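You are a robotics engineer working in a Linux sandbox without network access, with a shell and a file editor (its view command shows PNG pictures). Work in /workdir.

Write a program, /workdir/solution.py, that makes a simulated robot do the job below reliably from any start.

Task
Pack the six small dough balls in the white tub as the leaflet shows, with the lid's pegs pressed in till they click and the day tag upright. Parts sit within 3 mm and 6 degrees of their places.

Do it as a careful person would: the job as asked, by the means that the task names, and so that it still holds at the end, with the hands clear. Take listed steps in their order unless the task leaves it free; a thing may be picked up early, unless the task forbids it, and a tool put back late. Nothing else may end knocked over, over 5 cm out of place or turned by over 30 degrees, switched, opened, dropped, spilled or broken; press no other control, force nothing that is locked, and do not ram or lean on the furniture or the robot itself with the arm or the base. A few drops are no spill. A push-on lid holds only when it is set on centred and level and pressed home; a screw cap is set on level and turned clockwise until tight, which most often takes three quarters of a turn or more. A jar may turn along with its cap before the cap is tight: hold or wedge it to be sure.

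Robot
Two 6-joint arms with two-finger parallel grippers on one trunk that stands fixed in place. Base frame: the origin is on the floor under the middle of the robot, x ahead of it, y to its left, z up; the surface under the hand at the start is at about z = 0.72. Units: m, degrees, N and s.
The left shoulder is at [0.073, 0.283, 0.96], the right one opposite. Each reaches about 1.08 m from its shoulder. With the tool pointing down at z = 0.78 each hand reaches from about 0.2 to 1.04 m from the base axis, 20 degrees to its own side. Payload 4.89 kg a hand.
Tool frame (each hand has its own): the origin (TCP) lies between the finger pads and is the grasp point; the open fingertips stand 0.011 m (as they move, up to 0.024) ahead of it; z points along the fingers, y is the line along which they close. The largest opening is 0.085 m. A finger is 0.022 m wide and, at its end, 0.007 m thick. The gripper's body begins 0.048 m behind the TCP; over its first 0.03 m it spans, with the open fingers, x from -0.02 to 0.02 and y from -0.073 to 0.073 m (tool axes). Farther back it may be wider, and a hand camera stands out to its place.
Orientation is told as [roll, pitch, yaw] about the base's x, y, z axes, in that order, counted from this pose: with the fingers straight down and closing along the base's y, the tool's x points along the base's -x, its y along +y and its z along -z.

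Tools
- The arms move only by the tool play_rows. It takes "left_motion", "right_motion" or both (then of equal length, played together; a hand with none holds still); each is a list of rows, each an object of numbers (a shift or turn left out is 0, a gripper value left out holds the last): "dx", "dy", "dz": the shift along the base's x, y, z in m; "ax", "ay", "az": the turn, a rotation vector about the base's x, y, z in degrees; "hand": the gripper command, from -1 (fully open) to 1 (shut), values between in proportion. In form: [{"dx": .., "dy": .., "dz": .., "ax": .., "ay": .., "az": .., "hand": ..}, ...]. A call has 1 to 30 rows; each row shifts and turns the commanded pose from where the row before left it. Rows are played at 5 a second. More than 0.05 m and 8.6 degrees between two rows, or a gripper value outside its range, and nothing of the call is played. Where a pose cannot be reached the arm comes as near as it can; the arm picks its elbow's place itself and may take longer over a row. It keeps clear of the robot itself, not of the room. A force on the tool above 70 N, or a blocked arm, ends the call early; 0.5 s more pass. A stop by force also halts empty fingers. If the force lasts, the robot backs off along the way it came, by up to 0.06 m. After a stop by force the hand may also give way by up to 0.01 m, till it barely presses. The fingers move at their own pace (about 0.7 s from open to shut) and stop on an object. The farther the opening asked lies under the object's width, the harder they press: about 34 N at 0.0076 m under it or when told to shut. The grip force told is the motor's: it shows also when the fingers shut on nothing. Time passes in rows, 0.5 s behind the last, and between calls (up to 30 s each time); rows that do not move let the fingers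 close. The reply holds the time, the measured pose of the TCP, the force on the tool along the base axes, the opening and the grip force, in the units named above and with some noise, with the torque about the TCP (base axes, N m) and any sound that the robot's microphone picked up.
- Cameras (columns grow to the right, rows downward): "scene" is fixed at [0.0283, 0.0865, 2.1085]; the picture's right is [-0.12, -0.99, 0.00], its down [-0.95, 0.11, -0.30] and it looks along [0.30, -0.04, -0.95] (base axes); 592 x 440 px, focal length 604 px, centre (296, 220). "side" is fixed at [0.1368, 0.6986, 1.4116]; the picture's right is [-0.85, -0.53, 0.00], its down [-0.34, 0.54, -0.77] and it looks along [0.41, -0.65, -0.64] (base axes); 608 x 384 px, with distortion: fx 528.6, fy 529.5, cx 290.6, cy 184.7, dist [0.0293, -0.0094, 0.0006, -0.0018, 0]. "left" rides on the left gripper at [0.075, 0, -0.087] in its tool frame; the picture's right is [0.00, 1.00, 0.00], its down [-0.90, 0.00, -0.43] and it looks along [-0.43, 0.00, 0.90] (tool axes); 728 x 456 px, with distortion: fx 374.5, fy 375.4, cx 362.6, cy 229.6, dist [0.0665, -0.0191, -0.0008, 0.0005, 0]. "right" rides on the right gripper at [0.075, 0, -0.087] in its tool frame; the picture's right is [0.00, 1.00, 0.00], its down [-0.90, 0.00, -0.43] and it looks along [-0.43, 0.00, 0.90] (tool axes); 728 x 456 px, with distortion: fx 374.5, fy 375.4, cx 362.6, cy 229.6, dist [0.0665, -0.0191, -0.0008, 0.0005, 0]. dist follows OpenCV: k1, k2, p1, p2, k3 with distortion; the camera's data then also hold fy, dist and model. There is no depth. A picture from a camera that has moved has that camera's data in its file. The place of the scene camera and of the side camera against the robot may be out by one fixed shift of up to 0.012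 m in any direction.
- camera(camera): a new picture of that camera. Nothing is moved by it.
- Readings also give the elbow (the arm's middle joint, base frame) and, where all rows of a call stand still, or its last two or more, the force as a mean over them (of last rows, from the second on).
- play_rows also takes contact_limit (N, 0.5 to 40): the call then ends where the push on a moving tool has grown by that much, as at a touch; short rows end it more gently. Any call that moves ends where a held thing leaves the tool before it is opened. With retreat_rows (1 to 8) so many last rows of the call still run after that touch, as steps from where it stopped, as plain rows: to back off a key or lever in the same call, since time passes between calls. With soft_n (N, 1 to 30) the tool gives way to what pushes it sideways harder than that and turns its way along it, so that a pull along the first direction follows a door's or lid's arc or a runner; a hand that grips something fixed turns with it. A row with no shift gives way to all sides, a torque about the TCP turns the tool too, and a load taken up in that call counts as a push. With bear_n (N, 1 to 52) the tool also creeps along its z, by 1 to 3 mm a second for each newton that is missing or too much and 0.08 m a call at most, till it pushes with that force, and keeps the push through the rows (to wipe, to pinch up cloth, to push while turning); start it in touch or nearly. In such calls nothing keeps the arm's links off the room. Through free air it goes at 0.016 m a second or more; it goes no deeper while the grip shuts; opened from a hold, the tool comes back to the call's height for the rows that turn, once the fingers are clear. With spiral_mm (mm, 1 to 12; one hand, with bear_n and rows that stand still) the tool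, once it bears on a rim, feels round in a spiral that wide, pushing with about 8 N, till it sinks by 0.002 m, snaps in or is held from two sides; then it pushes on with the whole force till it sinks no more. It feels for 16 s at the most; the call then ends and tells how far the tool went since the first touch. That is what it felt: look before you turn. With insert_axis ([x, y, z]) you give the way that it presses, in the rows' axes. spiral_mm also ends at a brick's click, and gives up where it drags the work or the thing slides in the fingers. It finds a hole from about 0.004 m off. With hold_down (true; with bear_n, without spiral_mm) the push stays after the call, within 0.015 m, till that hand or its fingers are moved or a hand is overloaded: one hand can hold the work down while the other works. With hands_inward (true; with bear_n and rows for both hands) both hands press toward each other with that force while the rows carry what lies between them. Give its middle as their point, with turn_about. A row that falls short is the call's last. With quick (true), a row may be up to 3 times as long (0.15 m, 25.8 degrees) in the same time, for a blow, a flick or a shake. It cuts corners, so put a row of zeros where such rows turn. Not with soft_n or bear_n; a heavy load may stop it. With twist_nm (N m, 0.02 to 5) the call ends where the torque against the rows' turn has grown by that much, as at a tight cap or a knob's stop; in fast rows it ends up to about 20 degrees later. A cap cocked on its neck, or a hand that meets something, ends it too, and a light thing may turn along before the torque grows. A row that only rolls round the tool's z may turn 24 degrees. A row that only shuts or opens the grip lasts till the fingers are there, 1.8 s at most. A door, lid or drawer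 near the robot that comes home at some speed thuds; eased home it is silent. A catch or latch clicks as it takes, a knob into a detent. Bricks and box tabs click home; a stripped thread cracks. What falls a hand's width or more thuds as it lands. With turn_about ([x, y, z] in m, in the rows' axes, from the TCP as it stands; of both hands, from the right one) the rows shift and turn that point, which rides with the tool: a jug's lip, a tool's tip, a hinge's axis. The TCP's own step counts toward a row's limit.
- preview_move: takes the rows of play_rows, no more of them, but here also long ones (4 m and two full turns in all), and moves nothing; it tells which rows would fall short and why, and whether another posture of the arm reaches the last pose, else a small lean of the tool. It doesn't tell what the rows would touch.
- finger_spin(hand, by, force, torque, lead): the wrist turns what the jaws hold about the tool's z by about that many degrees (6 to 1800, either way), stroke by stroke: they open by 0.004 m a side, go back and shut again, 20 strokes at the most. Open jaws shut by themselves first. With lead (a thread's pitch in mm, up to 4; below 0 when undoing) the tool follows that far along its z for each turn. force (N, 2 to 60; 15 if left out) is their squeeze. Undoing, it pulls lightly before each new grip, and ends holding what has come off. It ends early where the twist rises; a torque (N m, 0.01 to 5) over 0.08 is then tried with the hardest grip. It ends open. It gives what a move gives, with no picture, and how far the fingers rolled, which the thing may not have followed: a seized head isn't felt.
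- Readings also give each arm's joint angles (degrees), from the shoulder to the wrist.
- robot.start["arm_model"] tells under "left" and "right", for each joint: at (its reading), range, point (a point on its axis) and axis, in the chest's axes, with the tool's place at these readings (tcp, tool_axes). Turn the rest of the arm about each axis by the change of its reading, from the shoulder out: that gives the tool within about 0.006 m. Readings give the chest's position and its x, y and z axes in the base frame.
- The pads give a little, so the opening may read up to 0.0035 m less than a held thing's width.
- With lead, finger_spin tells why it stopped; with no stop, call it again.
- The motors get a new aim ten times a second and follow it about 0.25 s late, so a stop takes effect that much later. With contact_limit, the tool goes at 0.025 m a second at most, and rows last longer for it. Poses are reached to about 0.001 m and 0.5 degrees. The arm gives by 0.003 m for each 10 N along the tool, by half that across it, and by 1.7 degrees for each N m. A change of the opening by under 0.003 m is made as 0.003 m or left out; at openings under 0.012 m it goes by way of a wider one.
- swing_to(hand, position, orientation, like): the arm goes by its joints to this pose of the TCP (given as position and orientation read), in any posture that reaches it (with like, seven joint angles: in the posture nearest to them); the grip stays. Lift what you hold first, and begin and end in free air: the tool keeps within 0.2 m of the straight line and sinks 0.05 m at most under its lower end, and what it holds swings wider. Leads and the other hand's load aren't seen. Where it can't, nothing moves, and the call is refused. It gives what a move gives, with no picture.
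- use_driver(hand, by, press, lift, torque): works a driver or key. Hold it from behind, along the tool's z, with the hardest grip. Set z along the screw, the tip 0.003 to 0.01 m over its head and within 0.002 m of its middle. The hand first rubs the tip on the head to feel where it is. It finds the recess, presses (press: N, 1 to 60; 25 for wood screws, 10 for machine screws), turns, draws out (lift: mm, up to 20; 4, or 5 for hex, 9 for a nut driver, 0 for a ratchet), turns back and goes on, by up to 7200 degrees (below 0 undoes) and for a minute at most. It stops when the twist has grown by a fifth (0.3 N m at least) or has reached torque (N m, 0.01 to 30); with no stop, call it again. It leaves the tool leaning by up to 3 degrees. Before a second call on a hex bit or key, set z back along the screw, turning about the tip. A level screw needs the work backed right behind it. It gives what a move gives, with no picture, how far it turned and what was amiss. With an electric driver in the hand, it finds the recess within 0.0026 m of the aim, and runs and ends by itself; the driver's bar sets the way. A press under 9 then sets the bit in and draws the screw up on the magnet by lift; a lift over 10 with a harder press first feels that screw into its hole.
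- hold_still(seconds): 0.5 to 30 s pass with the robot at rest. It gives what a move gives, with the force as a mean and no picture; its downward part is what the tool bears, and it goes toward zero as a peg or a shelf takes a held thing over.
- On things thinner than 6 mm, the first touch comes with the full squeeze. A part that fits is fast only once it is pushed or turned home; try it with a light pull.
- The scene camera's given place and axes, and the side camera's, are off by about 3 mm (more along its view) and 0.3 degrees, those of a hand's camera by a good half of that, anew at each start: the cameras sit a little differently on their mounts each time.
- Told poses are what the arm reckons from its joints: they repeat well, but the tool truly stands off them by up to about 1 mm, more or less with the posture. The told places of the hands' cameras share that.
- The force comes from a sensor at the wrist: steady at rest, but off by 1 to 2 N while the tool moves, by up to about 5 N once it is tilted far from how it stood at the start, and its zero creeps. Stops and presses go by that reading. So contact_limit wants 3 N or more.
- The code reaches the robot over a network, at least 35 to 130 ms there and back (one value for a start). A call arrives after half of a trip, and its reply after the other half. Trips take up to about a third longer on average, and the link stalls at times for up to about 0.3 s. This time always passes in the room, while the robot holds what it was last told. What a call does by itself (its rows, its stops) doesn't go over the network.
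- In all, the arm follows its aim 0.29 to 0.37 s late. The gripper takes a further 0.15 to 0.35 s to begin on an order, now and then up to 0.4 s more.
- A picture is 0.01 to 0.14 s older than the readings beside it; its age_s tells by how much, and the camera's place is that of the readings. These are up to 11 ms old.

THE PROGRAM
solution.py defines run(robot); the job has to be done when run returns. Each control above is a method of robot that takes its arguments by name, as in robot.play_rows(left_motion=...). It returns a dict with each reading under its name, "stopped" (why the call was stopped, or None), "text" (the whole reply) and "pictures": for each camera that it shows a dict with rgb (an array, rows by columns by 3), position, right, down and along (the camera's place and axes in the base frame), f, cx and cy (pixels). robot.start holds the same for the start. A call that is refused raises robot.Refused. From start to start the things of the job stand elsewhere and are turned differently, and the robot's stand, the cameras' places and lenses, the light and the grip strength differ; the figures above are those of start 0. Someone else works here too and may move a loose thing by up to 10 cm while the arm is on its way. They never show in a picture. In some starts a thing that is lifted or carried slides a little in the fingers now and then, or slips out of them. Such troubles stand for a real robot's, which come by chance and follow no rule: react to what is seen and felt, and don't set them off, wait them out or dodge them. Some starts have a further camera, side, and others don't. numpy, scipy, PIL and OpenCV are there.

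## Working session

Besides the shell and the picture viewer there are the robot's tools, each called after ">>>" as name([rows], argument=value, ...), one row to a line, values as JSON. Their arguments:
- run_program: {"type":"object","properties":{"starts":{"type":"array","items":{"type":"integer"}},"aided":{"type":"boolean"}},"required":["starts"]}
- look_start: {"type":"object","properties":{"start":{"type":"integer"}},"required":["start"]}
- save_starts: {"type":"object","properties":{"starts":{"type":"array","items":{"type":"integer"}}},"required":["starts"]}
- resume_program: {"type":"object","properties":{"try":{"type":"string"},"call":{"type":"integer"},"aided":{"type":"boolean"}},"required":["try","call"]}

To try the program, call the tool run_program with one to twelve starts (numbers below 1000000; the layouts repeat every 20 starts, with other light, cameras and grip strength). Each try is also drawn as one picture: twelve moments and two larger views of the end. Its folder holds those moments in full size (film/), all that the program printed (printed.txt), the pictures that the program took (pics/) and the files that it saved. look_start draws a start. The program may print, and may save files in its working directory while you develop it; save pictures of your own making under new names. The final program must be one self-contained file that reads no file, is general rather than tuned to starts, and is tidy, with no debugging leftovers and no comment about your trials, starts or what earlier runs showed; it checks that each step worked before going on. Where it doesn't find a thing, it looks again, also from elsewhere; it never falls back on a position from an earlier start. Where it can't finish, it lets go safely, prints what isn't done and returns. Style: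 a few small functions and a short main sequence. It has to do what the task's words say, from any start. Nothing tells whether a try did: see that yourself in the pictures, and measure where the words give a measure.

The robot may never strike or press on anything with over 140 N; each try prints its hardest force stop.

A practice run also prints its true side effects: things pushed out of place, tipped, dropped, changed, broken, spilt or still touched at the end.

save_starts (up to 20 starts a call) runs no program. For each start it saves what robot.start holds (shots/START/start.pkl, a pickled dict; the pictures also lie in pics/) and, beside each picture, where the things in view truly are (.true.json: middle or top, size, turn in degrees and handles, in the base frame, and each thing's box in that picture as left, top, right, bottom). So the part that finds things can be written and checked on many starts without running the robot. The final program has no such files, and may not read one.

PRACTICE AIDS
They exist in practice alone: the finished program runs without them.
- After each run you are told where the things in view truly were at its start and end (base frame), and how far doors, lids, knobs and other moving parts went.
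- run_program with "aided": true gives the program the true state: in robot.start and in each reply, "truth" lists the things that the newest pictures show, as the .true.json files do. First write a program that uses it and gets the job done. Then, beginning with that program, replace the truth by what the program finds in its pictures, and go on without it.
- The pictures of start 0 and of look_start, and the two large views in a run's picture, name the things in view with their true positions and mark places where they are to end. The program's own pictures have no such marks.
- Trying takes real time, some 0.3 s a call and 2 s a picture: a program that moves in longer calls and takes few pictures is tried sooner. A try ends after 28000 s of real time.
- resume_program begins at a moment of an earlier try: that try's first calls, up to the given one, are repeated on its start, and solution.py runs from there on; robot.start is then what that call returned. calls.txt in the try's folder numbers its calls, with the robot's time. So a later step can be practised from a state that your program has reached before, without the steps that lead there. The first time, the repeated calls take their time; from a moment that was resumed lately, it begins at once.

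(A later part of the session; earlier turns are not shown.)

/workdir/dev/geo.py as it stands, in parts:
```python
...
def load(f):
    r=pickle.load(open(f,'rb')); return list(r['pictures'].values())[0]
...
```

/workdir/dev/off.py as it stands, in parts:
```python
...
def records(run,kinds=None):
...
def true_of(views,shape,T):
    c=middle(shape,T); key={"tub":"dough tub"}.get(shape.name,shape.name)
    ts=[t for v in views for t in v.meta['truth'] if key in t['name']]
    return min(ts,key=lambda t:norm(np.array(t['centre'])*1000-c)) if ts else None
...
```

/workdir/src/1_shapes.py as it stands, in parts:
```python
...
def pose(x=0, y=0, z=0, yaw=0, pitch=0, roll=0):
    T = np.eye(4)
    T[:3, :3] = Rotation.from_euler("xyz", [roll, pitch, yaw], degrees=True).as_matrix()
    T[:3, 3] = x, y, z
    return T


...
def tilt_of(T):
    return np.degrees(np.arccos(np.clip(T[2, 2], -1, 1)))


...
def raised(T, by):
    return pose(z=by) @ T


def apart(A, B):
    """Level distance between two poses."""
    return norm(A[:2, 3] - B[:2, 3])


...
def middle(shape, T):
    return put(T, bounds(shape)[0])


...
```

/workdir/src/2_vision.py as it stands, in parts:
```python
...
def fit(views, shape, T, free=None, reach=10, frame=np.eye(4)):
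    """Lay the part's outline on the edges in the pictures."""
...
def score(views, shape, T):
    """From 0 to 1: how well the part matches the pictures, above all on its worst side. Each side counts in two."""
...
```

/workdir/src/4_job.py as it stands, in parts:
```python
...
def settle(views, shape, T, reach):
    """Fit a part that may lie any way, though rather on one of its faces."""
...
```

>>> run_program(starts=[204,227,231,233,236,238], aided=true)

```text
start 204: the program ran to its end; ended at 1233 s after 804 calls; force stops 0; side effects: none; picture: runs/037_start204/film.png
truly, at the start (base frame, m): white dough tub middle [0.439, 0.0, 0.746], turned -89.0 degrees; long divider middle [0.314, -0.042, 0.743], turned -90.0 degrees; short divider middle [0.279, -0.041, 0.743], turned -90.0 degrees; short divider middle [0.243, -0.041, 0.743], turned -90.0 degrees; small dough ball middle [0.301, 0.323, 0.741], turned 86.0 degrees; small dough ball middle [0.295, 0.243, 0.741], turned 136.0 degrees; small dough ball middle [0.38, 0.317, 0.741], turned -174.0 degrees; small dough ball middle [0.375, 0.238, 0.741], turned -124.0 degrees; small dough ball middle [0.46, 0.312, 0.741], turned -74.0 degrees; small dough ball middle [0.455, 0.232, 0.741], turned -24.0 degrees; blue tub lid middle [0.478, -0.243, 0.736], turned 0.0 degrees; yellow day tag middle [0.278, -0.28, 0.748], turned -84.0 degrees; red locking peg middle [0.267, -0.183, 0.741], turned 96.0 degrees; red locking peg middle [0.272, -0.226, 0.741], turned 96.0 degrees; leaflet middle [0.688, 0.107, 0.841], turned -84.0 degrees; oiled steel tray middle [0.378, 0.278, 0.724], turned -94.0 degrees
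truly, at the end (base frame, m): white dough tub middle [0.436, -0.002, 0.746], turned -89.0 degrees; long divider middle [0.446, -0.002, 0.741], turned -89.0 degrees; short divider middle [0.446, -0.038, 0.741], turned -179.0 degrees; short divider middle [0.445, 0.034, 0.741], turned -179.0 degrees; small dough ball middle [0.408, 0.068, 0.741], turned 45.0 degrees; small dough ball middle [0.482, -0.001, 0.741], turned 108.0 degrees; small dough ball middle [0.408, -0.003, 0.741], turned 92.0 degrees; small dough ball middle [0.408, -0.075, 0.741], turned 128.0 degrees; small dough ball middle [0.481, 0.07, 0.741], turned -121.0 degrees; small dough ball middle [0.484, -0.073, 0.741], turned -54.0 degrees; blue tub lid middle [0.445, -0.002, 0.781], turned 91.0 degrees; yellow day tag middle [0.278, -0.28, 0.748], turned -84.0 degrees; red locking peg middle [0.267, -0.183, 0.741], turned 96.0 degrees; red locking peg middle [0.272, -0.226, 0.741], turned 96.0 degrees; brown takeaway box back wall middle [0.49, -0.588, 0.721], turned to -0.0 degrees (shut 90.0, open 0.0); brown takeaway box left back ear middle [0.367, -0.589, 0.721], turned to 0.0 degrees (shut 90.0, open 0.0)
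truly, parts that move: brown takeaway box back wall turns from 90 (shut) to 0 (open) degrees: -0 at the start, -0 to -0 on the way, -0 at the end; brown takeaway box lid flap turns from 90 (shut) to 0 (open) degrees: 0 at the start, 0 to 0 on the way, 0 at the end; brown takeaway box lid turns from 90 (shut) to 0 (open) degrees: 0 at the start, 0 to 0 on the way, 0 at the end; brown takeaway box left back ear turns from 90 (shut) to 0 (open) degrees: 0 at the start, 0 to 0 on the way, 0 at the end
dough ball: it is not between the fingers; looking again
dough ball: it is not between the fingers; looking again
dough ball: it is not between the fingers; looking again
dough ball: it is not between the fingers; looking again
dough ball: the right arm was stopped on its way; looking again
dough ball: it is not between the fingers; looking again
The tub is packed.

start 227: the program ran to its end; ended at 898 s after 588 calls; force stops 0; side effects: none; picture: runs/037_start227/film.png
truly, at the start (base frame, m): white dough tub middle [0.606, -0.145, 0.746], turned -99.0 degrees; long divider middle [0.446, -0.129, 0.743], turned -92.0 degrees; short divider middle [0.41, -0.128, 0.743], turned -92.0 degrees; short divider middle [0.374, -0.127, 0.743], turned -92.0 degrees; small dough ball middle [0.519, 0.186, 0.741], turned 78.0 degrees; small dough ball middle [0.502, 0.108, 0.741], turned 128.0 degrees; small dough ball middle [0.597, 0.169, 0.741], turned 178.0 degrees; small dough ball middle [0.58, 0.091, 0.741], turned -132.0 degrees; small dough ball middle [0.675, 0.153, 0.741], turned -82.0 degrees; small dough ball middle [0.659, 0.075, 0.741], turned -32.0 degrees; blue tub lid middle [0.595, -0.39, 0.736], turned 0.0 degrees; yellow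 day tag middle [0.4, -0.404, 0.748], turned -88.0 degrees; red locking peg middle [0.397, -0.308, 0.741], turned 92.0 degrees; red locking peg middle [0.398, -0.351, 0.741], turned 92.0 degrees; brown takeaway box lid flap middle [0.64, -0.537, 0.721], turned to 0.0 degrees (shut 90.0, open 0.0); oiled steel tray middle [0.589, 0.13, 0.724], turned -102.0 degrees
truly, at the end (base frame, m): white dough tub middle [0.603, -0.147, 0.746], turned -99.0 degrees; long divider middle [0.612, -0.148, 0.741], turned -99.0 degrees; short divider middle [0.606, -0.184, 0.741], turned 171.0 degrees; short divider middle [0.617, -0.113, 0.741], turned 171.0 degrees; small dough ball middle [0.636, -0.225, 0.741], turned 39.0 degrees; small dough ball middle [0.575, -0.143, 0.741], turned 88.0 degrees; small dough ball middle [0.587, -0.072, 0.741], turned 140.0 degrees; small dough ball middle [0.648, -0.154, 0.741], turned -172.0 degrees; small dough ball middle [0.661, -0.084, 0.741], turned -122.0 degrees; small dough ball middle [0.563, -0.213, 0.741], turned -72.0 degrees; blue tub lid middle [0.611, -0.148, 0.781], turned 81.0 degrees; yellow day tag middle [0.4, -0.404, 0.748], turned -88.0 degrees; red locking peg middle [0.397, -0.308, 0.741], turned 92.0 degrees; red locking peg middle [0.398, -0.351, 0.741], turned 92.0 degrees; brown takeaway box left lid wing middle [0.528, -0.632, 0.721], turned to 0.0 degrees (shut 90.0, open 0.0); brown takeaway box left back ear middle [0.517, -0.739, 0.721], turned to 0.0 degrees (shut 90.0, open 0.0)
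truly, parts that move: brown takeaway box lid flap turns from 90 (shut) to 0 (open) degrees: 0 at the start, 0 to 0 on the way, 0 at the end; brown takeaway box left lid wing turns from 90 (shut) to 0 (open) degrees: 0 at the start, 0 to 0 on the way, 0 at the end; brown takeaway box left back ear turns from 90 (shut) to 0 (open) degrees: 0 at the start, 0 to 0 on the way, 0 at the end
dough ball: it is not between the fingers; looking again
dough ball: it is not between the fingers; looking again
The tub is packed.

start 231: the program ran to its end; ended at 1030 s after 619 calls; force stops 0; side effects: none; picture: runs/037_start231/film.png
truly, at the start (base frame, m): white dough tub middle [0.751, -0.047, 0.746], turned -87.0 degrees; long divider middle [0.619, -0.111, 0.743], turned -95.0 degrees; short divider middle [0.583, -0.108, 0.743], turned -95.0 degrees; short divider middle [0.547, -0.104, 0.743], turned -95.0 degrees; small dough ball middle [0.638, 0.252, 0.741], turned 89.0 degrees; small dough ball middle [0.637, 0.172, 0.741], turned 139.0 degrees; small dough ball middle [0.718, 0.251, 0.741], turned -171.0 degrees; small dough ball middle [0.717, 0.171, 0.741], turned -121.0 degrees; small dough ball middle [0.798, 0.251, 0.741], turned -71.0 degrees; small dough ball middle [0.797, 0.171, 0.741], turned -21.0 degrees; blue tub lid middle [0.741, -0.342, 0.736], turned 2.0 degrees; yellow day tag middle [0.538, -0.367, 0.748], turned -106.0 degrees; red locking peg middle [0.565, -0.274, 0.741], turned 74.0 degrees; red locking peg middle [0.553, -0.315, 0.741], turned 74.0 degrees; peg holder middle [0.549, -0.327, 0.729], turned -106.0 degrees; brown takeaway box lid flap middle [0.79, -0.487, 0.721], turned to 0.0 degrees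 (shut 90.0, open 0.0)
truly, at the end (base frame, m): white dough tub middle [0.749, -0.049, 0.746], turned -87.0 degrees; long divider middle [0.758, -0.049, 0.741], turned -87.0 degrees; short divider middle [0.76, -0.085, 0.741], turned -176.0 degrees; short divider middle [0.756, -0.013, 0.741], turned -177.0 degrees; small dough ball middle [0.717, 0.021, 0.741], turned 48.0 degrees; small dough ball middle [0.722, -0.052, 0.741], turned 116.0 degrees; small dough ball middle [0.791, 0.025, 0.741], turned 147.0 degrees; small dough ball middle [0.795, -0.047, 0.741], turned -146.0 degrees; small dough ball middle [0.799, -0.119, 0.741], turned -117.0 degrees; small dough ball middle [0.727, -0.123, 0.741], turned -49.0 degrees; blue tub lid middle [0.758, -0.048, 0.781], turned 93.0 degrees; yellow day tag middle [0.538, -0.367, 0.748], turned -106.0 degrees; red locking peg middle [0.565, -0.274, 0.741], turned 74.0 degrees; red locking peg middle [0.553, -0.315, 0.741], turned 74.0 degrees; brown takeaway box left lid wing middle [0.678, -0.582, 0.721], turned to 0.0 degrees (shut 90.0, open 0.0); brown takeaway box left back ear middle [0.667, -0.689, 0.721], turned to 0.0 degrees (shut 90.0, open 0.0)
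truly, parts that move: brown takeaway box lid flap turns from 90 (shut) to 0 (open) degrees: 0 at the start, 0 to 0 on the way, 0 at the end; brown takeaway box left lid wing turns from 90 (shut) to 0 (open) degrees: 0 at the start, 0 to 0 on the way, 0 at the end; brown takeaway box left back ear turns from 90 (shut) to 0 (open) degrees: 0 at the start, 0 to 0 on the way, 0 at the end
dough ball: it is not between the fingers; looking again
dough ball: it is not between the fingers; looking again
dough ball: it is not between the fingers; looking again
dough ball: it is not between the fingers; looking again
The tub is packed.

start 233: the program ran to its end; ended at 707 s after 437 calls; force stops 0; side effects: none; picture: runs/037_start233/film.png
truly, at the start (base frame, m): white dough tub middle [0.471, -0.096, 0.746], turned -94.0 degrees; long divider middle [0.319, -0.072, 0.743], turned -77.0 degrees; short divider middle [0.284, -0.08, 0.743], turned -77.0 degrees; short divider middle [0.249, -0.088, 0.743], turned -77.0 degrees; small dough ball middle [0.348, 0.225, 0.741], turned 82.0 degrees; small dough ball middle [0.336, 0.146, 0.741], turned 132.0 degrees; small dough ball middle [0.427, 0.214, 0.741], turned -178.0 degrees; small dough ball middle [0.416, 0.135, 0.741], turned -128.0 degrees; small dough ball middle [0.506, 0.202, 0.741], turned -78.0 degrees; small dough ball middle [0.495, 0.123, 0.741], turned -28.0 degrees; blue tub lid middle [0.441, -0.341, 0.736], turned -2.0 degrees; yellow day tag middle [0.262, -0.35, 0.748], turned -87.0 degrees; red locking peg middle [0.257, -0.253, 0.741], turned 93.0 degrees; red locking peg middle [0.26, -0.296, 0.741], turned 93.0 degrees; leaflet middle [0.728, -0.147, 0.841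], turned -90.0 degrees; oiled steel tray middle [0.421, 0.174, 0.724], turned -98.0 degrees
truly, at the end (base frame, m): white dough tub middle [0.468, -0.098, 0.746], turned -95.0 degrees; long divider middle [0.477, -0.099, 0.741], turned -95.0 degrees; short divider middle [0.475, -0.134, 0.741], turned 176.0 degrees; short divider middle [0.48, -0.062, 0.741], turned 176.0 degrees; small dough ball middle [0.519, -0.03, 0.741], turned 47.0 degrees; small dough ball middle [0.508, -0.174, 0.741], turned 113.0 degrees; small dough ball middle [0.514, -0.102, 0.741], turned 147.0 degrees; small dough ball middle [0.435, -0.168, 0.741], turned -148.0 degrees; small dough ball middle [0.446, -0.025, 0.741], turned -113.0 degrees; small dough ball middle [0.44, -0.097, 0.741], turned -63.0 degrees; blue tub lid middle [0.477, -0.098, 0.781], turned 85.0 degrees; yellow day tag middle [0.262, -0.35, 0.748], turned -87.0 degrees; red locking peg middle [0.257, -0.253, 0.741], turned 93.0 degrees; red locking peg middle [0.26, -0.296, 0.741], turned 93.0 degrees; brown takeaway box left lid wing middle [0.378, -0.582, 0.721], turned to 0.0 degrees (shut 90.0, open 0.0); brown takeaway box lid middle [0.49, -0.585, 0.721], turned to 0.0 degrees (shut 90.0, open 0.0)
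truly, parts that move: brown takeaway box left lid wing turns from 90 (shut) to 0 (open) degrees: 0 at the start, 0 to 0 on the way, 0 at the end; brown takeaway box lid turns from 90 (shut) to 0 (open) degrees: 0 at the start, 0 to 0 on the way, 0 at the end; brown takeaway box lid flap turns from 90 (shut) to 0 (open) degrees: 0 at the start, 0 to 0 on the way, 0 at the end
The tub is packed.

start 236: the program ran to its end; ended at 1292 s after 807 calls; force stops 0; side effects: none; picture: runs/037_start236/film.png
truly, at the start (base frame, m): white dough tub middle [0.593, 0.001, 0.746], turned -92.0 degrees; long divider middle [0.456, 0.002, 0.743], turned -89.0 degrees; short divider middle [0.42, 0.001, 0.743], turned -89.0 degrees; short divider middle [0.384, 0.0, 0.743], turned -89.0 degrees; small dough ball middle [0.469, 0.288, 0.741], turned 97.0 degrees; small dough ball middle [0.478, 0.208, 0.741], turned 147.0 degrees; small dough ball middle [0.548, 0.297, 0.741], turned -163.0 degrees; small dough ball middle [0.557, 0.218, 0.741], turned -113.0 degrees; small dough ball middle [0.628, 0.306, 0.741], turned -63.0 degrees; small dough ball middle [0.637, 0.227, 0.741], turned -13.0 degrees; blue tub lid middle [0.612, -0.243, 0.736], turned 4.0 degrees; yellow day tag middle [0.402, -0.265, 0.748], turned -106.0 degrees; red locking peg middle [0.429, -0.171, 0.741], turned 74.0 degrees; red locking peg middle [0.417, -0.213, 0.741], turned 74.0 degrees; oiled steel tray middle [0.553, 0.257, 0.724], turned -83.0 degrees; peg holder middle [0.414, -0.224, 0.729], turned -106.0 degrees
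truly, at the end (base frame, m): white dough tub middle [0.592, 0.0, 0.746], turned -92.0 degrees; long divider middle [0.601, 0.0, 0.741], turned -92.0 degrees; short divider middle [0.6, -0.036, 0.741], turned 178.0 degrees; short divider middle [0.602, 0.035, 0.741], turned 178.0 degrees; small dough ball middle [0.637, -0.073, 0.741], turned 124.0 degrees; small dough ball middle [0.564, 0.0, 0.741], turned 42.0 degrees; small dough ball middle [0.567, 0.073, 0.741], turned 149.0 degrees; small dough ball middle [0.563, -0.072, 0.741], turned -109.0 degrees; small dough ball middle [0.641, 0.072, 0.741], turned -111.0 degrees; small dough ball middle [0.638, 0.0, 0.741], turned -65.0 degrees; blue tub lid middle [0.601, 0.0, 0.781], turned 88.0 degrees; yellow day tag middle [0.402, -0.265, 0.748], turned -106.0 degrees; red locking peg middle [0.429, -0.171, 0.741], turned 74.0 degrees; red locking peg middle [0.417, -0.213, 0.741], turned 74.0 degrees; brown takeaway box left back ear middle [0.517, -0.589, 0.721], turned to 0.0 degrees (shut 90.0, open 0.0); brown takeaway box left side middle [0.517, -0.697, 0.721], turned to 0.0 degrees (shut 90.0, open 0.0)
truly, parts that move: brown takeaway box left back ear turns from 90 (shut) to 0 (open) degrees: 0 at the start, 0 to 0 on the way, 0 at the end; brown takeaway box left side turns from 90 (shut) to 0 (open) degrees: 0 at the start, 0 to 0 on the way, 0 at the end; brown takeaway box lid flap turns from 90 (shut) to 0 (open) degrees: 0 at the start, 0 to 0 on the way, 0 at the end
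dough ball: it is not between the fingers; looking again
dough ball: it is not between the fingers; looking again
dough ball: something is in the fingers' way; looking again
dough ball: it is not between the fingers; looking again
dough ball: it is not between the fingers; looking again
dough ball: it is not between the fingers; looking again
The tub is packed.

start 238: the program ran to its end; ended at 1017 s after 635 calls; force stops 0; side effects: none; picture: runs/037_start238/film.png
truly, at the start (base frame, m): white dough tub middle [0.666, -0.089, 0.746], turned -90.0 degrees; long divider middle [0.516, -0.129, 0.743], turned -95.0 degrees; short divider middle [0.48, -0.125, 0.743], turned -95.0 degrees; short divider middle [0.444, -0.122, 0.743], turned -95.0 degrees; small dough ball middle [0.568, 0.274, 0.741], turned 62.0 degrees; small dough ball middle [0.53, 0.203, 0.741], turned 112.0 degrees; small dough ball middle [0.638, 0.236, 0.741], turned 162.0 degrees; small dough ball middle [0.6, 0.165, 0.741], turned -148.0 degrees; small dough ball middle [0.709, 0.198, 0.741], turned -98.0 degrees; small dough ball middle [0.671, 0.128, 0.741], turned -48.0 degrees; blue tub lid middle [0.669, -0.341, 0.736], turned 5.0 degrees; yellow day tag middle [0.448, -0.357, 0.748], turned -90.0 degrees; red locking peg middle [0.447, -0.26, 0.741], turned 90.0 degrees; red locking peg middle [0.447, -0.303, 0.741], turned 90.0 degrees; peg holder middle [0.448, -0.315, 0.729], turned -90.0 degrees; oiled steel tray middle [0.619, 0.201, 0.724], turned -118.0 degrees
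truly, at the end (base frame, m): white dough tub middle [0.663, -0.09, 0.746], turned -90.0 degrees; long divider middle [0.672, -0.09, 0.741], turned -90.0 degrees; short divider middle [0.672, -0.126, 0.741], turned -180.0 degrees; short divider middle [0.672, -0.054, 0.741], turned -180.0 degrees; small dough ball middle [0.708, -0.018, 0.741], turned 22.0 degrees; small dough ball middle [0.635, -0.018, 0.741], turned 82.0 degrees; small dough ball middle [0.635, -0.09, 0.741], turned 118.0 degrees; small dough ball middle [0.709, -0.162, 0.741], turned -179.0 degrees; small dough ball middle [0.709, -0.09, 0.741], turned -127.0 degrees; small dough ball middle [0.637, -0.161, 0.741], turned -89.0 degrees; blue tub lid middle [0.672, -0.091, 0.781], turned 90.0 degrees; yellow day tag middle [0.448, -0.357, 0.748], turned -90.0 degrees; red locking peg middle [0.447, -0.26, 0.741], turned 90.0 degrees; red locking peg middle [0.447, -0.303, 0.741], turned 90.0 degrees; brown takeaway box left lid wing middle [0.578, -0.582, 0.721], turned to 0.0 degrees (shut 90.0, open 0.0); brown takeaway box left back ear middle [0.567, -0.689, 0.721], turned to 0.0 degrees (shut 90.0, open 0.0)
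truly, parts that move: brown takeaway box left lid wing turns from 90 (shut) to 0 (open) degrees: 0 at the start, 0 to 0 on the way, 0 at the end; brown takeaway box left back ear turns from 90 (shut) to 0 (open) degrees: 0 at the start, 0 to 0 on the way, 0 at the end; brown takeaway box lid flap turns from 90 (shut) to 0 (open) degrees: 0 at the start, 0 to 0 on the way, 0 at the end; brown takeaway box lid turns from 90 (shut) to 0 (open) degrees: 0 at the start, 0 to 0 on the way, 0 at the end
short divider: it is not between the fingers; looking again
dough ball: it is not between the fingers; looking again
dough ball: it is not between the fingers; looking again
dough ball: it is not between the fingers; looking again
The tub is packed.
```

```bash
cd /workdir && for d in runs/037_*; do echo "== $d"; grep "inspect dough\|PRACTICE\|FAILED\|coax\|NOROOM\|dragged" $d/log.txt | awk '/PRACTICE|FAILED|NOROOM|dragged/{print substr($0,1,70); next} /coax/{printf "c"; next} /tilt 0$/{if ($0 ~ /FREE/) printf "F"; else printf "."; next} {print "\n" substr($0,22,110)}' | tr '\n' '~' | sed 's/~~/~/g; s/PRACTICE DROP dough ball | since grasp/PD/g; s/FAILED it is not between the fingers[^~]*~//g' | tr '~' '\n'; echo; done
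```

```text
== runs/037_start204
.PD 11.8 s 631 mm
[402.7 -16.8 730.4 105.2 23.5 -6.4] FREE 0.92 | true-seen [-0.1 -1.2 -1.9] tilt 144
cc
[411.4 -5.5 726.6 -174.9 6.1 0.6] FREE 0.96 | true-seen [ 0.4 -0.5 -2.5] tilt 180
cc
[409.1 -2.4 727 -95.4 1.5 5.1] FREE 0.97 | true-seen [ 0.5 -0.3 -2.9] tilt 180
...PD 8.1 s 313 mm
[390.2 158.1 727.8 163.7 -27.3 -6.9] FREE 0.97 | true-seen [-0.1  0.1 -2.8] tilt 145
[409.5 -74.6 727.1 106.5 1.1 -5.8] FREE 0.99 | true-seen [ 0.3 -0.2 -3. ] tilt 180
.PD 12.3 s 389 mm
.cc..PD 11.9 s 326 mm
.cc.cc..FAILED the right arm was stopped on its way [309 300 857 73 0 0] 928.0
.PD 12.1 s 358 mm
.cc.cc.
[409.1 -2.6 726.9 102.9 0.4 -5.3] FREE 0.97 | true-seen [ 0.5 -0.2 -2.9] tilt 180
.
[409.2 -74.6 727.1 104.6 0.7 -5.3] FREE 0.98 | true-seen [ 0.4 -0.2 -3. ] tilt 180
...
== runs/037_start227
.PD 13.2 s 509 mm
.cc.cc..................
== runs/037_start231
.PD 13.6 s 450 mm
.cc.cc..PD 13.3 s 383 mm
..PD 12.7 s 314 mm
..PD 8.0 s 204 mm
............
== runs/037_start233
............
== runs/037_start236
.PD 12.5 s 671 mm
[567.7 -0.5 727.1 -166.6 0 0] FREE 0.98 | true-seen [-0.7 -0.5 -3.1] tilt 180
cc
[564.3 1.7 726.8 174.9 0 0] FREE 0.96 | true-seen [-0.3 -0.7 -2.8] tilt 180
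.PD 12.8 s 750 mm
[568.5 80 741.5 68.4 16.6 -49.6] FREE 0.62 | true-seen [ 1.4 -0.7 -4. ] tilt 108
cc
[561.7 93.1 748.1 -171.2 -19.2 -83.8] FREE 0.78 | true-seen [ 0.1 -0.5 -1.8] tilt 107
cc
[562 91.7 748.5 -167.4 -16.7 -84.2] FREE 0.77 | true-seen [-0.2 -0.3 -2.1] tilt 107
cc
[459.9 206.9 748.3 -79.8 32.9 -90] FREE 0.63 | true-seen [-0.7 -0.9 -0.3] tilt 107
[472.6 204.2 726.9 84.3 1.2 -3.5] FREE 0.99 | true-seen [-0.6 -0.7 -2.8] tilt 180
FAILED something is in the fingers' way [474 203 773 -15 0 0] 717.1 
[500.4 215.6 727.1 100.7 0 0] FREE 0.99 | true-seen [-0.4 -0.6 -3.1] tilt 180
[637.1 -72.1 727.2 -118.9 0 0] FREE 0.84 | true-seen [-0.1 -0.9 -3.2] tilt 180
.PD 7.3 s 196 mm
[553.6 170.2 726.4 -175.1 2.3 -16.3] FREE 0.98 | true-seen [-0.3 -1.3 -0.7] tilt 23
..PD 11.6 s 310 mm
..PD 11.6 s 320 mm
.cc...
[561.6 -1.7 726.8 -92 0 0] FREE 0.99 | true-seen [-0.6 -0.3 -2.8] tilt 180
cc
[564.7 1.1 727 -91.4 0 0] FREE 0.98 | true-seen [-0.7 -1.1 -3. ] tilt 180
[637.1 -72.1 727.4 148.1 0 0] FREE 0.83 | true-seen [-0.1 -0.9 -3.4] tilt 180
....
== runs/037_start238
.....cc......PD 10.7 s 394 mm
.........
```

```bash
cd /workdir && cat dev/off.py; sed -n 1,40p dev/b4.py
```

```text
import glob,json,pickle,sys,os,zlib,warnings
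warnings.simplefilter("ignore")
SRC=os.environ.get("SRC","/workdir/src")
for f in sorted(glob.glob(SRC+'/[1-4]_*.py')): exec("\n".join(l for l in open(f).read().split("\n") if not l.endswith("#D")))
np.set_printoptions(suppress=True,precision=2,linewidth=200,legacy="1.25")
SH={s.name:s for s in (TUB,LONG,SHORT,BALL,LID,PEG,TAG)}
def six(T,n=1): return "["+" ".join(f"{a:g}" for a in numbers(T).round(n)+0.0)+"]"
def pic(f):
    p=json.load(open(f[:-4]+'.json')); p['rgb']=cv2.imread(f)[:,:,::-1]; return p
def records(run,kinds=None):
    files=[f for f in sorted(glob.glob(f'/workdir/runs/{run}/pics/*_*.png'),key=lambda f:int(os.path.basename(f).split('_')[0])) if ('left' in f or 'right' in f) and not os.path.basename(f).startswith('000')]
    def fat(a):
        if isinstance(a,list): return [fat(b) for b in a]
        if isinstance(a,tuple) and len(a) and isinstance(a[0],str) and a[0]=='view':
            d=a[1]; f=files[d['meta']['n']-1]
            v=View(pic(f),np.eye(4),d['meta']['gains']); assert abs(v.told-d['told']).max()<.2,(f,)
            v.__dict__.update({k:x for k,x in d.items() if k not in('blind','heights','own')}); v.file=f
            v.blind=np.frombuffer(zlib.decompress(d['blind']),np.uint8).reshape(v.rgb.shape[:2]).copy()
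            v.own=np.frombuffer(zlib.decompress(d['own']),np.uint8).reshape(v.rgb.shape[:2]).copy() if 'own' in d else v.blind
            v.heights=None if d['heights'] is None else np.frombuffer(zlib.decompress(d['heights']),np.float32).reshape(1300,1800)
            return v
        if isinstance(a,tuple) and len(a) and isinstance(a[0],str) and a[0]=='shape': return SH[a[1]] if a[2]==SH[a[1]].sunk else SH[a[1]]._replace(sunk=a[2])
        return a
    with open(f'/workdir/runs/{run}/rec.pkl','rb') as fh:
        while True:
            try: kind,args=pickle.load(fh)
            except EOFError: return
            if kinds is None or kind in kinds: yield kind,fat(args)
def true_of(views,shape,T):
    c=middle(shape,T); key={"tub":"dough tub"}.get(shape.name,shape.name)
    ts=[t for v in views for t in v.meta['truth'] if key in t['name']]
    return min(ts,key=lambda t:norm(np.array(t['centre'])*1000-c)) if ts else None
def err(views,shape,T):
    t=true_of(views,shape,T)
    return None if t is None else np.array(t['centre'])*1000-middle(shape,T)
def draw(v,items,sc=1.0,crop=None,label='',flip=True):
    im=cv2.resize(v.rgb[:,:,::-1],None,fx=sc,fy=sc,interpolation=cv2.INTER_CUBIC)
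    cs,_=cv2.findContours(cv2.resize(v.blind,None,fx=sc,fy=sc),cv2.RETR_LIST,cv2.CHAIN_APPROX_SIMPLE); cv2.drawContours(im,cs,-1,(255,0,255),1)
    allp=[]
    for k,(sh,T) in enumerate(items):
        P,n,shown=outline(v,sh,T); uv=(v.project(put(T,P[shown]))+.5)*sc; allp.append(uv)
        for u in uv: cv2.circle(im,tuple(u.astype(int)),1,[(0,0,255),(0,255,0),(0,255,255),(255,255,0)][k%4],-1)
    if crop:
        c=np.vstack(allp); c=(c.min(0)+c.max(0))/2 if len(c) else np.array(im.shape[1::-1])/2
        x,y=np.clip(c-np.array(crop)/2,0,np.maximum(np.array(im.shape[1::-1])-crop,0)).astype(int); im=im[y:y+crop[1],x:x+crop[0]]
    if flip and v.rgb.shape[1]==728: im=im[::-1,::-1]
    im=np.ascontiguousarray(im); cv2.putText(im,label,(4,14),0,.5,(0,0,0),3); cv2.putText(im,label,(4,14),0,.5,(0,255,255),1); return im
def tile(ims,W=1800,out='/workdir/pics/a.png'):
    rows=[[]]
    for i in ims:
        if sum(j.shape[1] for j in rows[-1])+i.shape[1]>W: rows.append([])
        rows[-1].append(i)
    o=[]
    for r in rows:
        h=max(i.shape[0] for i in r); R=np.hstack([np.pad(i,((0,h-i.shape[0]),(0,0),(0,0))) for i in r]); o.append(np.pad(R,((0,3),(0,W-R.shape[1]),(0,0))))
    cv2.imwrite(out,np.vstack(o))
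def small_cases():
    for run,name,ds,T,t in pickle.load(open('/workdir/dev/small.pkl','rb')):
        views=[]
        for d in ds:
            v=View.__new__(View); v.__dict__.update(d); h=np.full((1300,1800),TABLE,np.float32); h[100:1000]=v.heights; v.heights=h; views.append(v)
        yield run,SH[name],views,T,t
exec(open('/workdir/dev/off.py').read())
import sys
def roundness(view, centre, way, show=None):
    ray = centre - view.T[:3, 3]
    across = np.cross(ray, (0, 0, 1)); across /= norm(across)
    x, z = np.arange(-11, 11.1, 0.5), np.arange(11, 25, 0.1)
    pixels = view.project(centre + x[:, None, None] * across + z[:, None] * np.array([0, 0, way]))
    image = cv2.GaussianBlur(view.rgb.astype(np.float32) @ np.float32(W), (0, 0), 0.7)
    profile = map_coordinates(image, [pixels[..., 1], pixels[..., 0]], order=1)
    drop = profile[:, :-10] - profile[:, 10:]
    h = z[5:-5][drop.argmax(1)]
    best = least_squares(lambda c: np.polyval(c, x / 10) - h, [0, 0, np.median(h)], loss="cauchy", f_scale=0.2)
    return -best.x[0], best.x[2], np.median(abs(best.fun))
for W in ((1,0,-0.3),(0.5,0.5,-1)):
  print(W)
  for run in sys.argv[1:]:
    for k,a in records(run,['ballside']):
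        views,hand,gap,label,yaw=a
        c=put(hand,np.array([0,0,-16.]))
        print(run,label,yaw,'bottom',*[np.round(roundness(v,c,-1),2) for v in views], *(['top',*[np.round(roundness(v,c,1),2) for v in views]] if yaw else []))
```

```bash
cd /workdir && cat > dev/b6.py <<'E'
exec(open('/workdir/dev/off.py').read())
out=[]
for run in sys.argv[1:]:
  try:
    tub=None
    for k,a in records(run,['inspect','tub']):
        if k=='tub': tub=a[2]; continue
        views,shape,T=a
        if shape.name!='dough ball' or tub is None or apart(T,tub)>100 or T[2,3]>726: continue
        t=true_of(views,shape,T)
        if t is None: continue
        sh=fit(views,shape,pose(*T[:2,3],724),(X,Y,Z),16)
        free=settle(views,shape,sh,6)
        level=fit(views,shape,raised(sh,724-sh[2,3]),reach=6)
        out.append((run,t['tilt'],t['centre'][2]*1000-741,sh[2,3]-724,middle(shape,free)[2]-741,tilt_of(free),score(views,shape,free),score(views,shape,level)))
  except Exception as e: print(run,repr(e)[:80])
pickle.dump(out,open('/tmp/b6_%d.pkl'%os.getpid(),'wb'))
E
rm -f /tmp/b6_*.pkl; ls -d runs/037_* runs/036_* runs/034_* runs/025_* | sed 's#runs/##' | xargs -n 4 -P 2 timeout 550 python dev/b6.py
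python - <<'E'
import glob,pickle,numpy as np
np.set_printoptions(precision=2,suppress=True,linewidth=200)
o=[x for f in glob.glob('/tmp/b6_*.pkl') for x in pickle.load(open(f,'rb'))]
up=np.array([x[1:] for x in o if x[1]<6 and abs(x[2])<1.5]); print(len(up)); print(np.percentile(up,[0,1,10,50,90,99,100],axis=0))
for x in o:
    if x[1]>=6 or (abs(x[2])<1.5 and (abs(x[3])>1 or abs(x[4])>1)): print(x[0],np.array(x[1:]))
E
```

```text
343
[[ 0.    0.   -2.   -2.    0.    0.2   0.05]
 [ 0.    0.   -1.64 -1.54  0.    0.66  0.38]
 [ 0.    0.    0.   -0.09  0.    0.8   0.78]
 [ 0.    0.    0.53  0.41  0.    0.9   0.88]
 [ 0.    0.    0.85  0.78  6.59  0.96  0.94]
 [ 0.    0.    1.09  1.05  7.71  0.99  0.97]
 [ 0.    0.   24.68 25.77 11.88  1.    0.99]]
036_start224 [180.     0.     3.37   2.84   6.89   0.83   0.56]
036_start224 [180.     0.     3.25   2.68   7.32   0.77   0.47]
036_start224 [0.   0.   1.12 1.12 0.   0.95 0.91]
036_start224 [0.   0.   1.02 0.45 6.81 0.82 0.78]
036_start226 [144.     3.     1.76   5.41  27.67   0.89   0.39]
036_start226 [144.     3.     6.43   6.01  14.06   0.44   0.3 ]
036_start227 [ 0.    0.   -1.93 -1.6  11.88  0.82  0.76]
036_start227 [144.     3.     1.42   5.37  27.15   0.96   0.43]
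036_start227 [144.     3.     1.84   5.49  26.38   0.94   0.32]
036_start227 [144.     3.     1.04   4.79  26.54   0.92   0.38]
036_start227 [180.     0.     1.82   1.72   5.36   0.76   0.65]
036_start227 [180.     0.     1.99   1.88   7.63   0.66   0.44]
036_start227 [ 0.    0.   -2.   -2.    0.    0.68  0.39]
036_start227 [161.     2.     5.34   5.46   9.59   0.92   0.37]
036_start227 [180.     0.     1.5    1.56   0.     0.88   0.71]
036_start227 [180.     0.     1.78   1.74   0.     0.87   0.69]
036_start227 [ 0.    0.   -1.61 -1.54  0.    0.69  0.69]
036_start227 [ 0.    0.   -1.39 -1.42 11.84  0.79  0.79]
036_start227 [ 0.    0.   -1.56 -1.75  7.07  0.66  0.42]
036_start227 [ 0.    0.   -1.06 -1.15  6.76  0.67  0.44]
036_start227 [ 0.    0.   -1.66 -1.51  6.59  0.71  0.39]
036_start227 [ 0.    0.   -1.32 -1.55  6.3   0.79  0.37]
036_start227 [ 0.    0.   -0.92 -1.2   7.5   0.68  0.38]
036_start227 [ 0.    0.   -1.82 -1.39  0.    0.66  0.42]
036_start229 [180.     0.     3.1    3.11   0.     0.81   0.42]
036_start229 [180.     0.     3.14   3.19   0.     0.81   0.5 ]
034_start204 [144.     3.     6.95   5.4   29.63   0.94   0.38]
034_start204 [144.     3.     6.93   5.61  29.98   0.98   0.37]
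034_start204 [144.     3.     6.36   5.43  29.8    0.94   0.34]
034_start204 [144.     3.     6.14   5.28  28.32   0.97   0.38]
034_start204 [144.     3.     6.73   5.7   29.15   0.98   0.37]
034_start204 [144.     3.     6.39   5.61  30.38   0.96   0.35]
034_start204 [144.     3.     6.48   5.46  29.94   0.96   0.38]
034_start204 [144.     3.     7.01   5.58  30.1    0.97   0.36]
034_start204 [144.     3.     7.42   5.93  30.31   0.93   0.31]
034_start204 [144.     3.     6.72   5.41  29.31   0.98   0.34]
034_start204 [144.     3.     6.1    5.67  28.48   0.97   0.36]
034_start204 [144.     3.     7.13   5.66  30.11   0.95   0.34]
034_start204 [144.     3.     7.38   5.83  29.47   0.97   0.34]
034_start208 [0.   0.   1.07 1.04 0.   0.96 0.92]
034_start212 [180.     0.     3.29   3.3    0.     0.88   0.56]
034_start212 [180.     0.     3.08   3.06   0.     0.91   0.5 ]
034_start212 [180.     0.     3.49   3.02   6.16   0.92   0.59]
034_start212 [0.   0.   1.02 0.97 0.   0.94 0.81]
034_start212 [180.     0.     3.16   3.18   0.     0.85   0.58]
025_start44 [ 0.    0.   -1.07 -1.01  0.    0.72  0.69]
025_start48 [0.   0.   1.1  1.07 0.   0.94 0.9 ]
025_start49 [0.   0.   1.06 1.05 0.   0.93 0.88]
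037_start231 [0.   0.   1.02 0.4  5.89 0.89 0.82]
037_start236 [180.     0.     3.14   3.15   0.     0.94   0.65]
037_start236 [180.     0.     2.94   2.87   0.     0.93   0.58]
037_start236 [107.     7.     6.23   5.87  10.19   0.28   0.28]
037_start236 [107.     7.     0.26  -0.84   0.     0.28   0.26]
037_start236 [180.     0.     3.12   3.14   0.     0.77   0.57]
037_start236 [0.   0.   0.92 1.06 0.   0.61 0.61]
037_start236 [180.     0.     2.79   2.77   0.     0.97   0.6 ]
037_start236 [180.     0.     2.97   2.97   0.     0.95   0.63]
037_start236 [180.     0.     3.22   2.92   4.7    0.75   0.47]
036_start230 [169.     1.     4.1    4.38   5.25   0.96   0.5 ]
036_start230 [180.     0.     2.98   2.93   0.     0.95   0.65]
036_start231 [180.     0.     2.83   2.84   0.     0.95   0.6 ]
036_start231 [ 0.    0.   24.68 25.77  0.    0.2   0.05]
036_start231 [180.     0.     3.38   2.9    6.2    1.     0.54]
036_start231 [0.   0.   1.35 0.75 6.67 0.85 0.73]
036_start231 [0.   0.   1.07 0.63 6.82 0.78 0.73]
037_start204 [144.     3.     4.26   4.15   0.     0.76   0.28]
037_start204 [180.     0.     2.79   2.87   0.     0.95   0.69]
037_start204 [180.     0.     3.14   3.14   0.     0.93   0.54]
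037_start204 [180.     0.     3.38   3.34   0.     0.95   0.5 ]
037_start204 [0.   0.   0.98 1.   0.   0.87 0.82]
037_start204 [180.     0.     3.05   3.1    0.     0.93   0.53]
037_start204 [180.     0.     3.31   3.34   0.     0.94   0.45]
```

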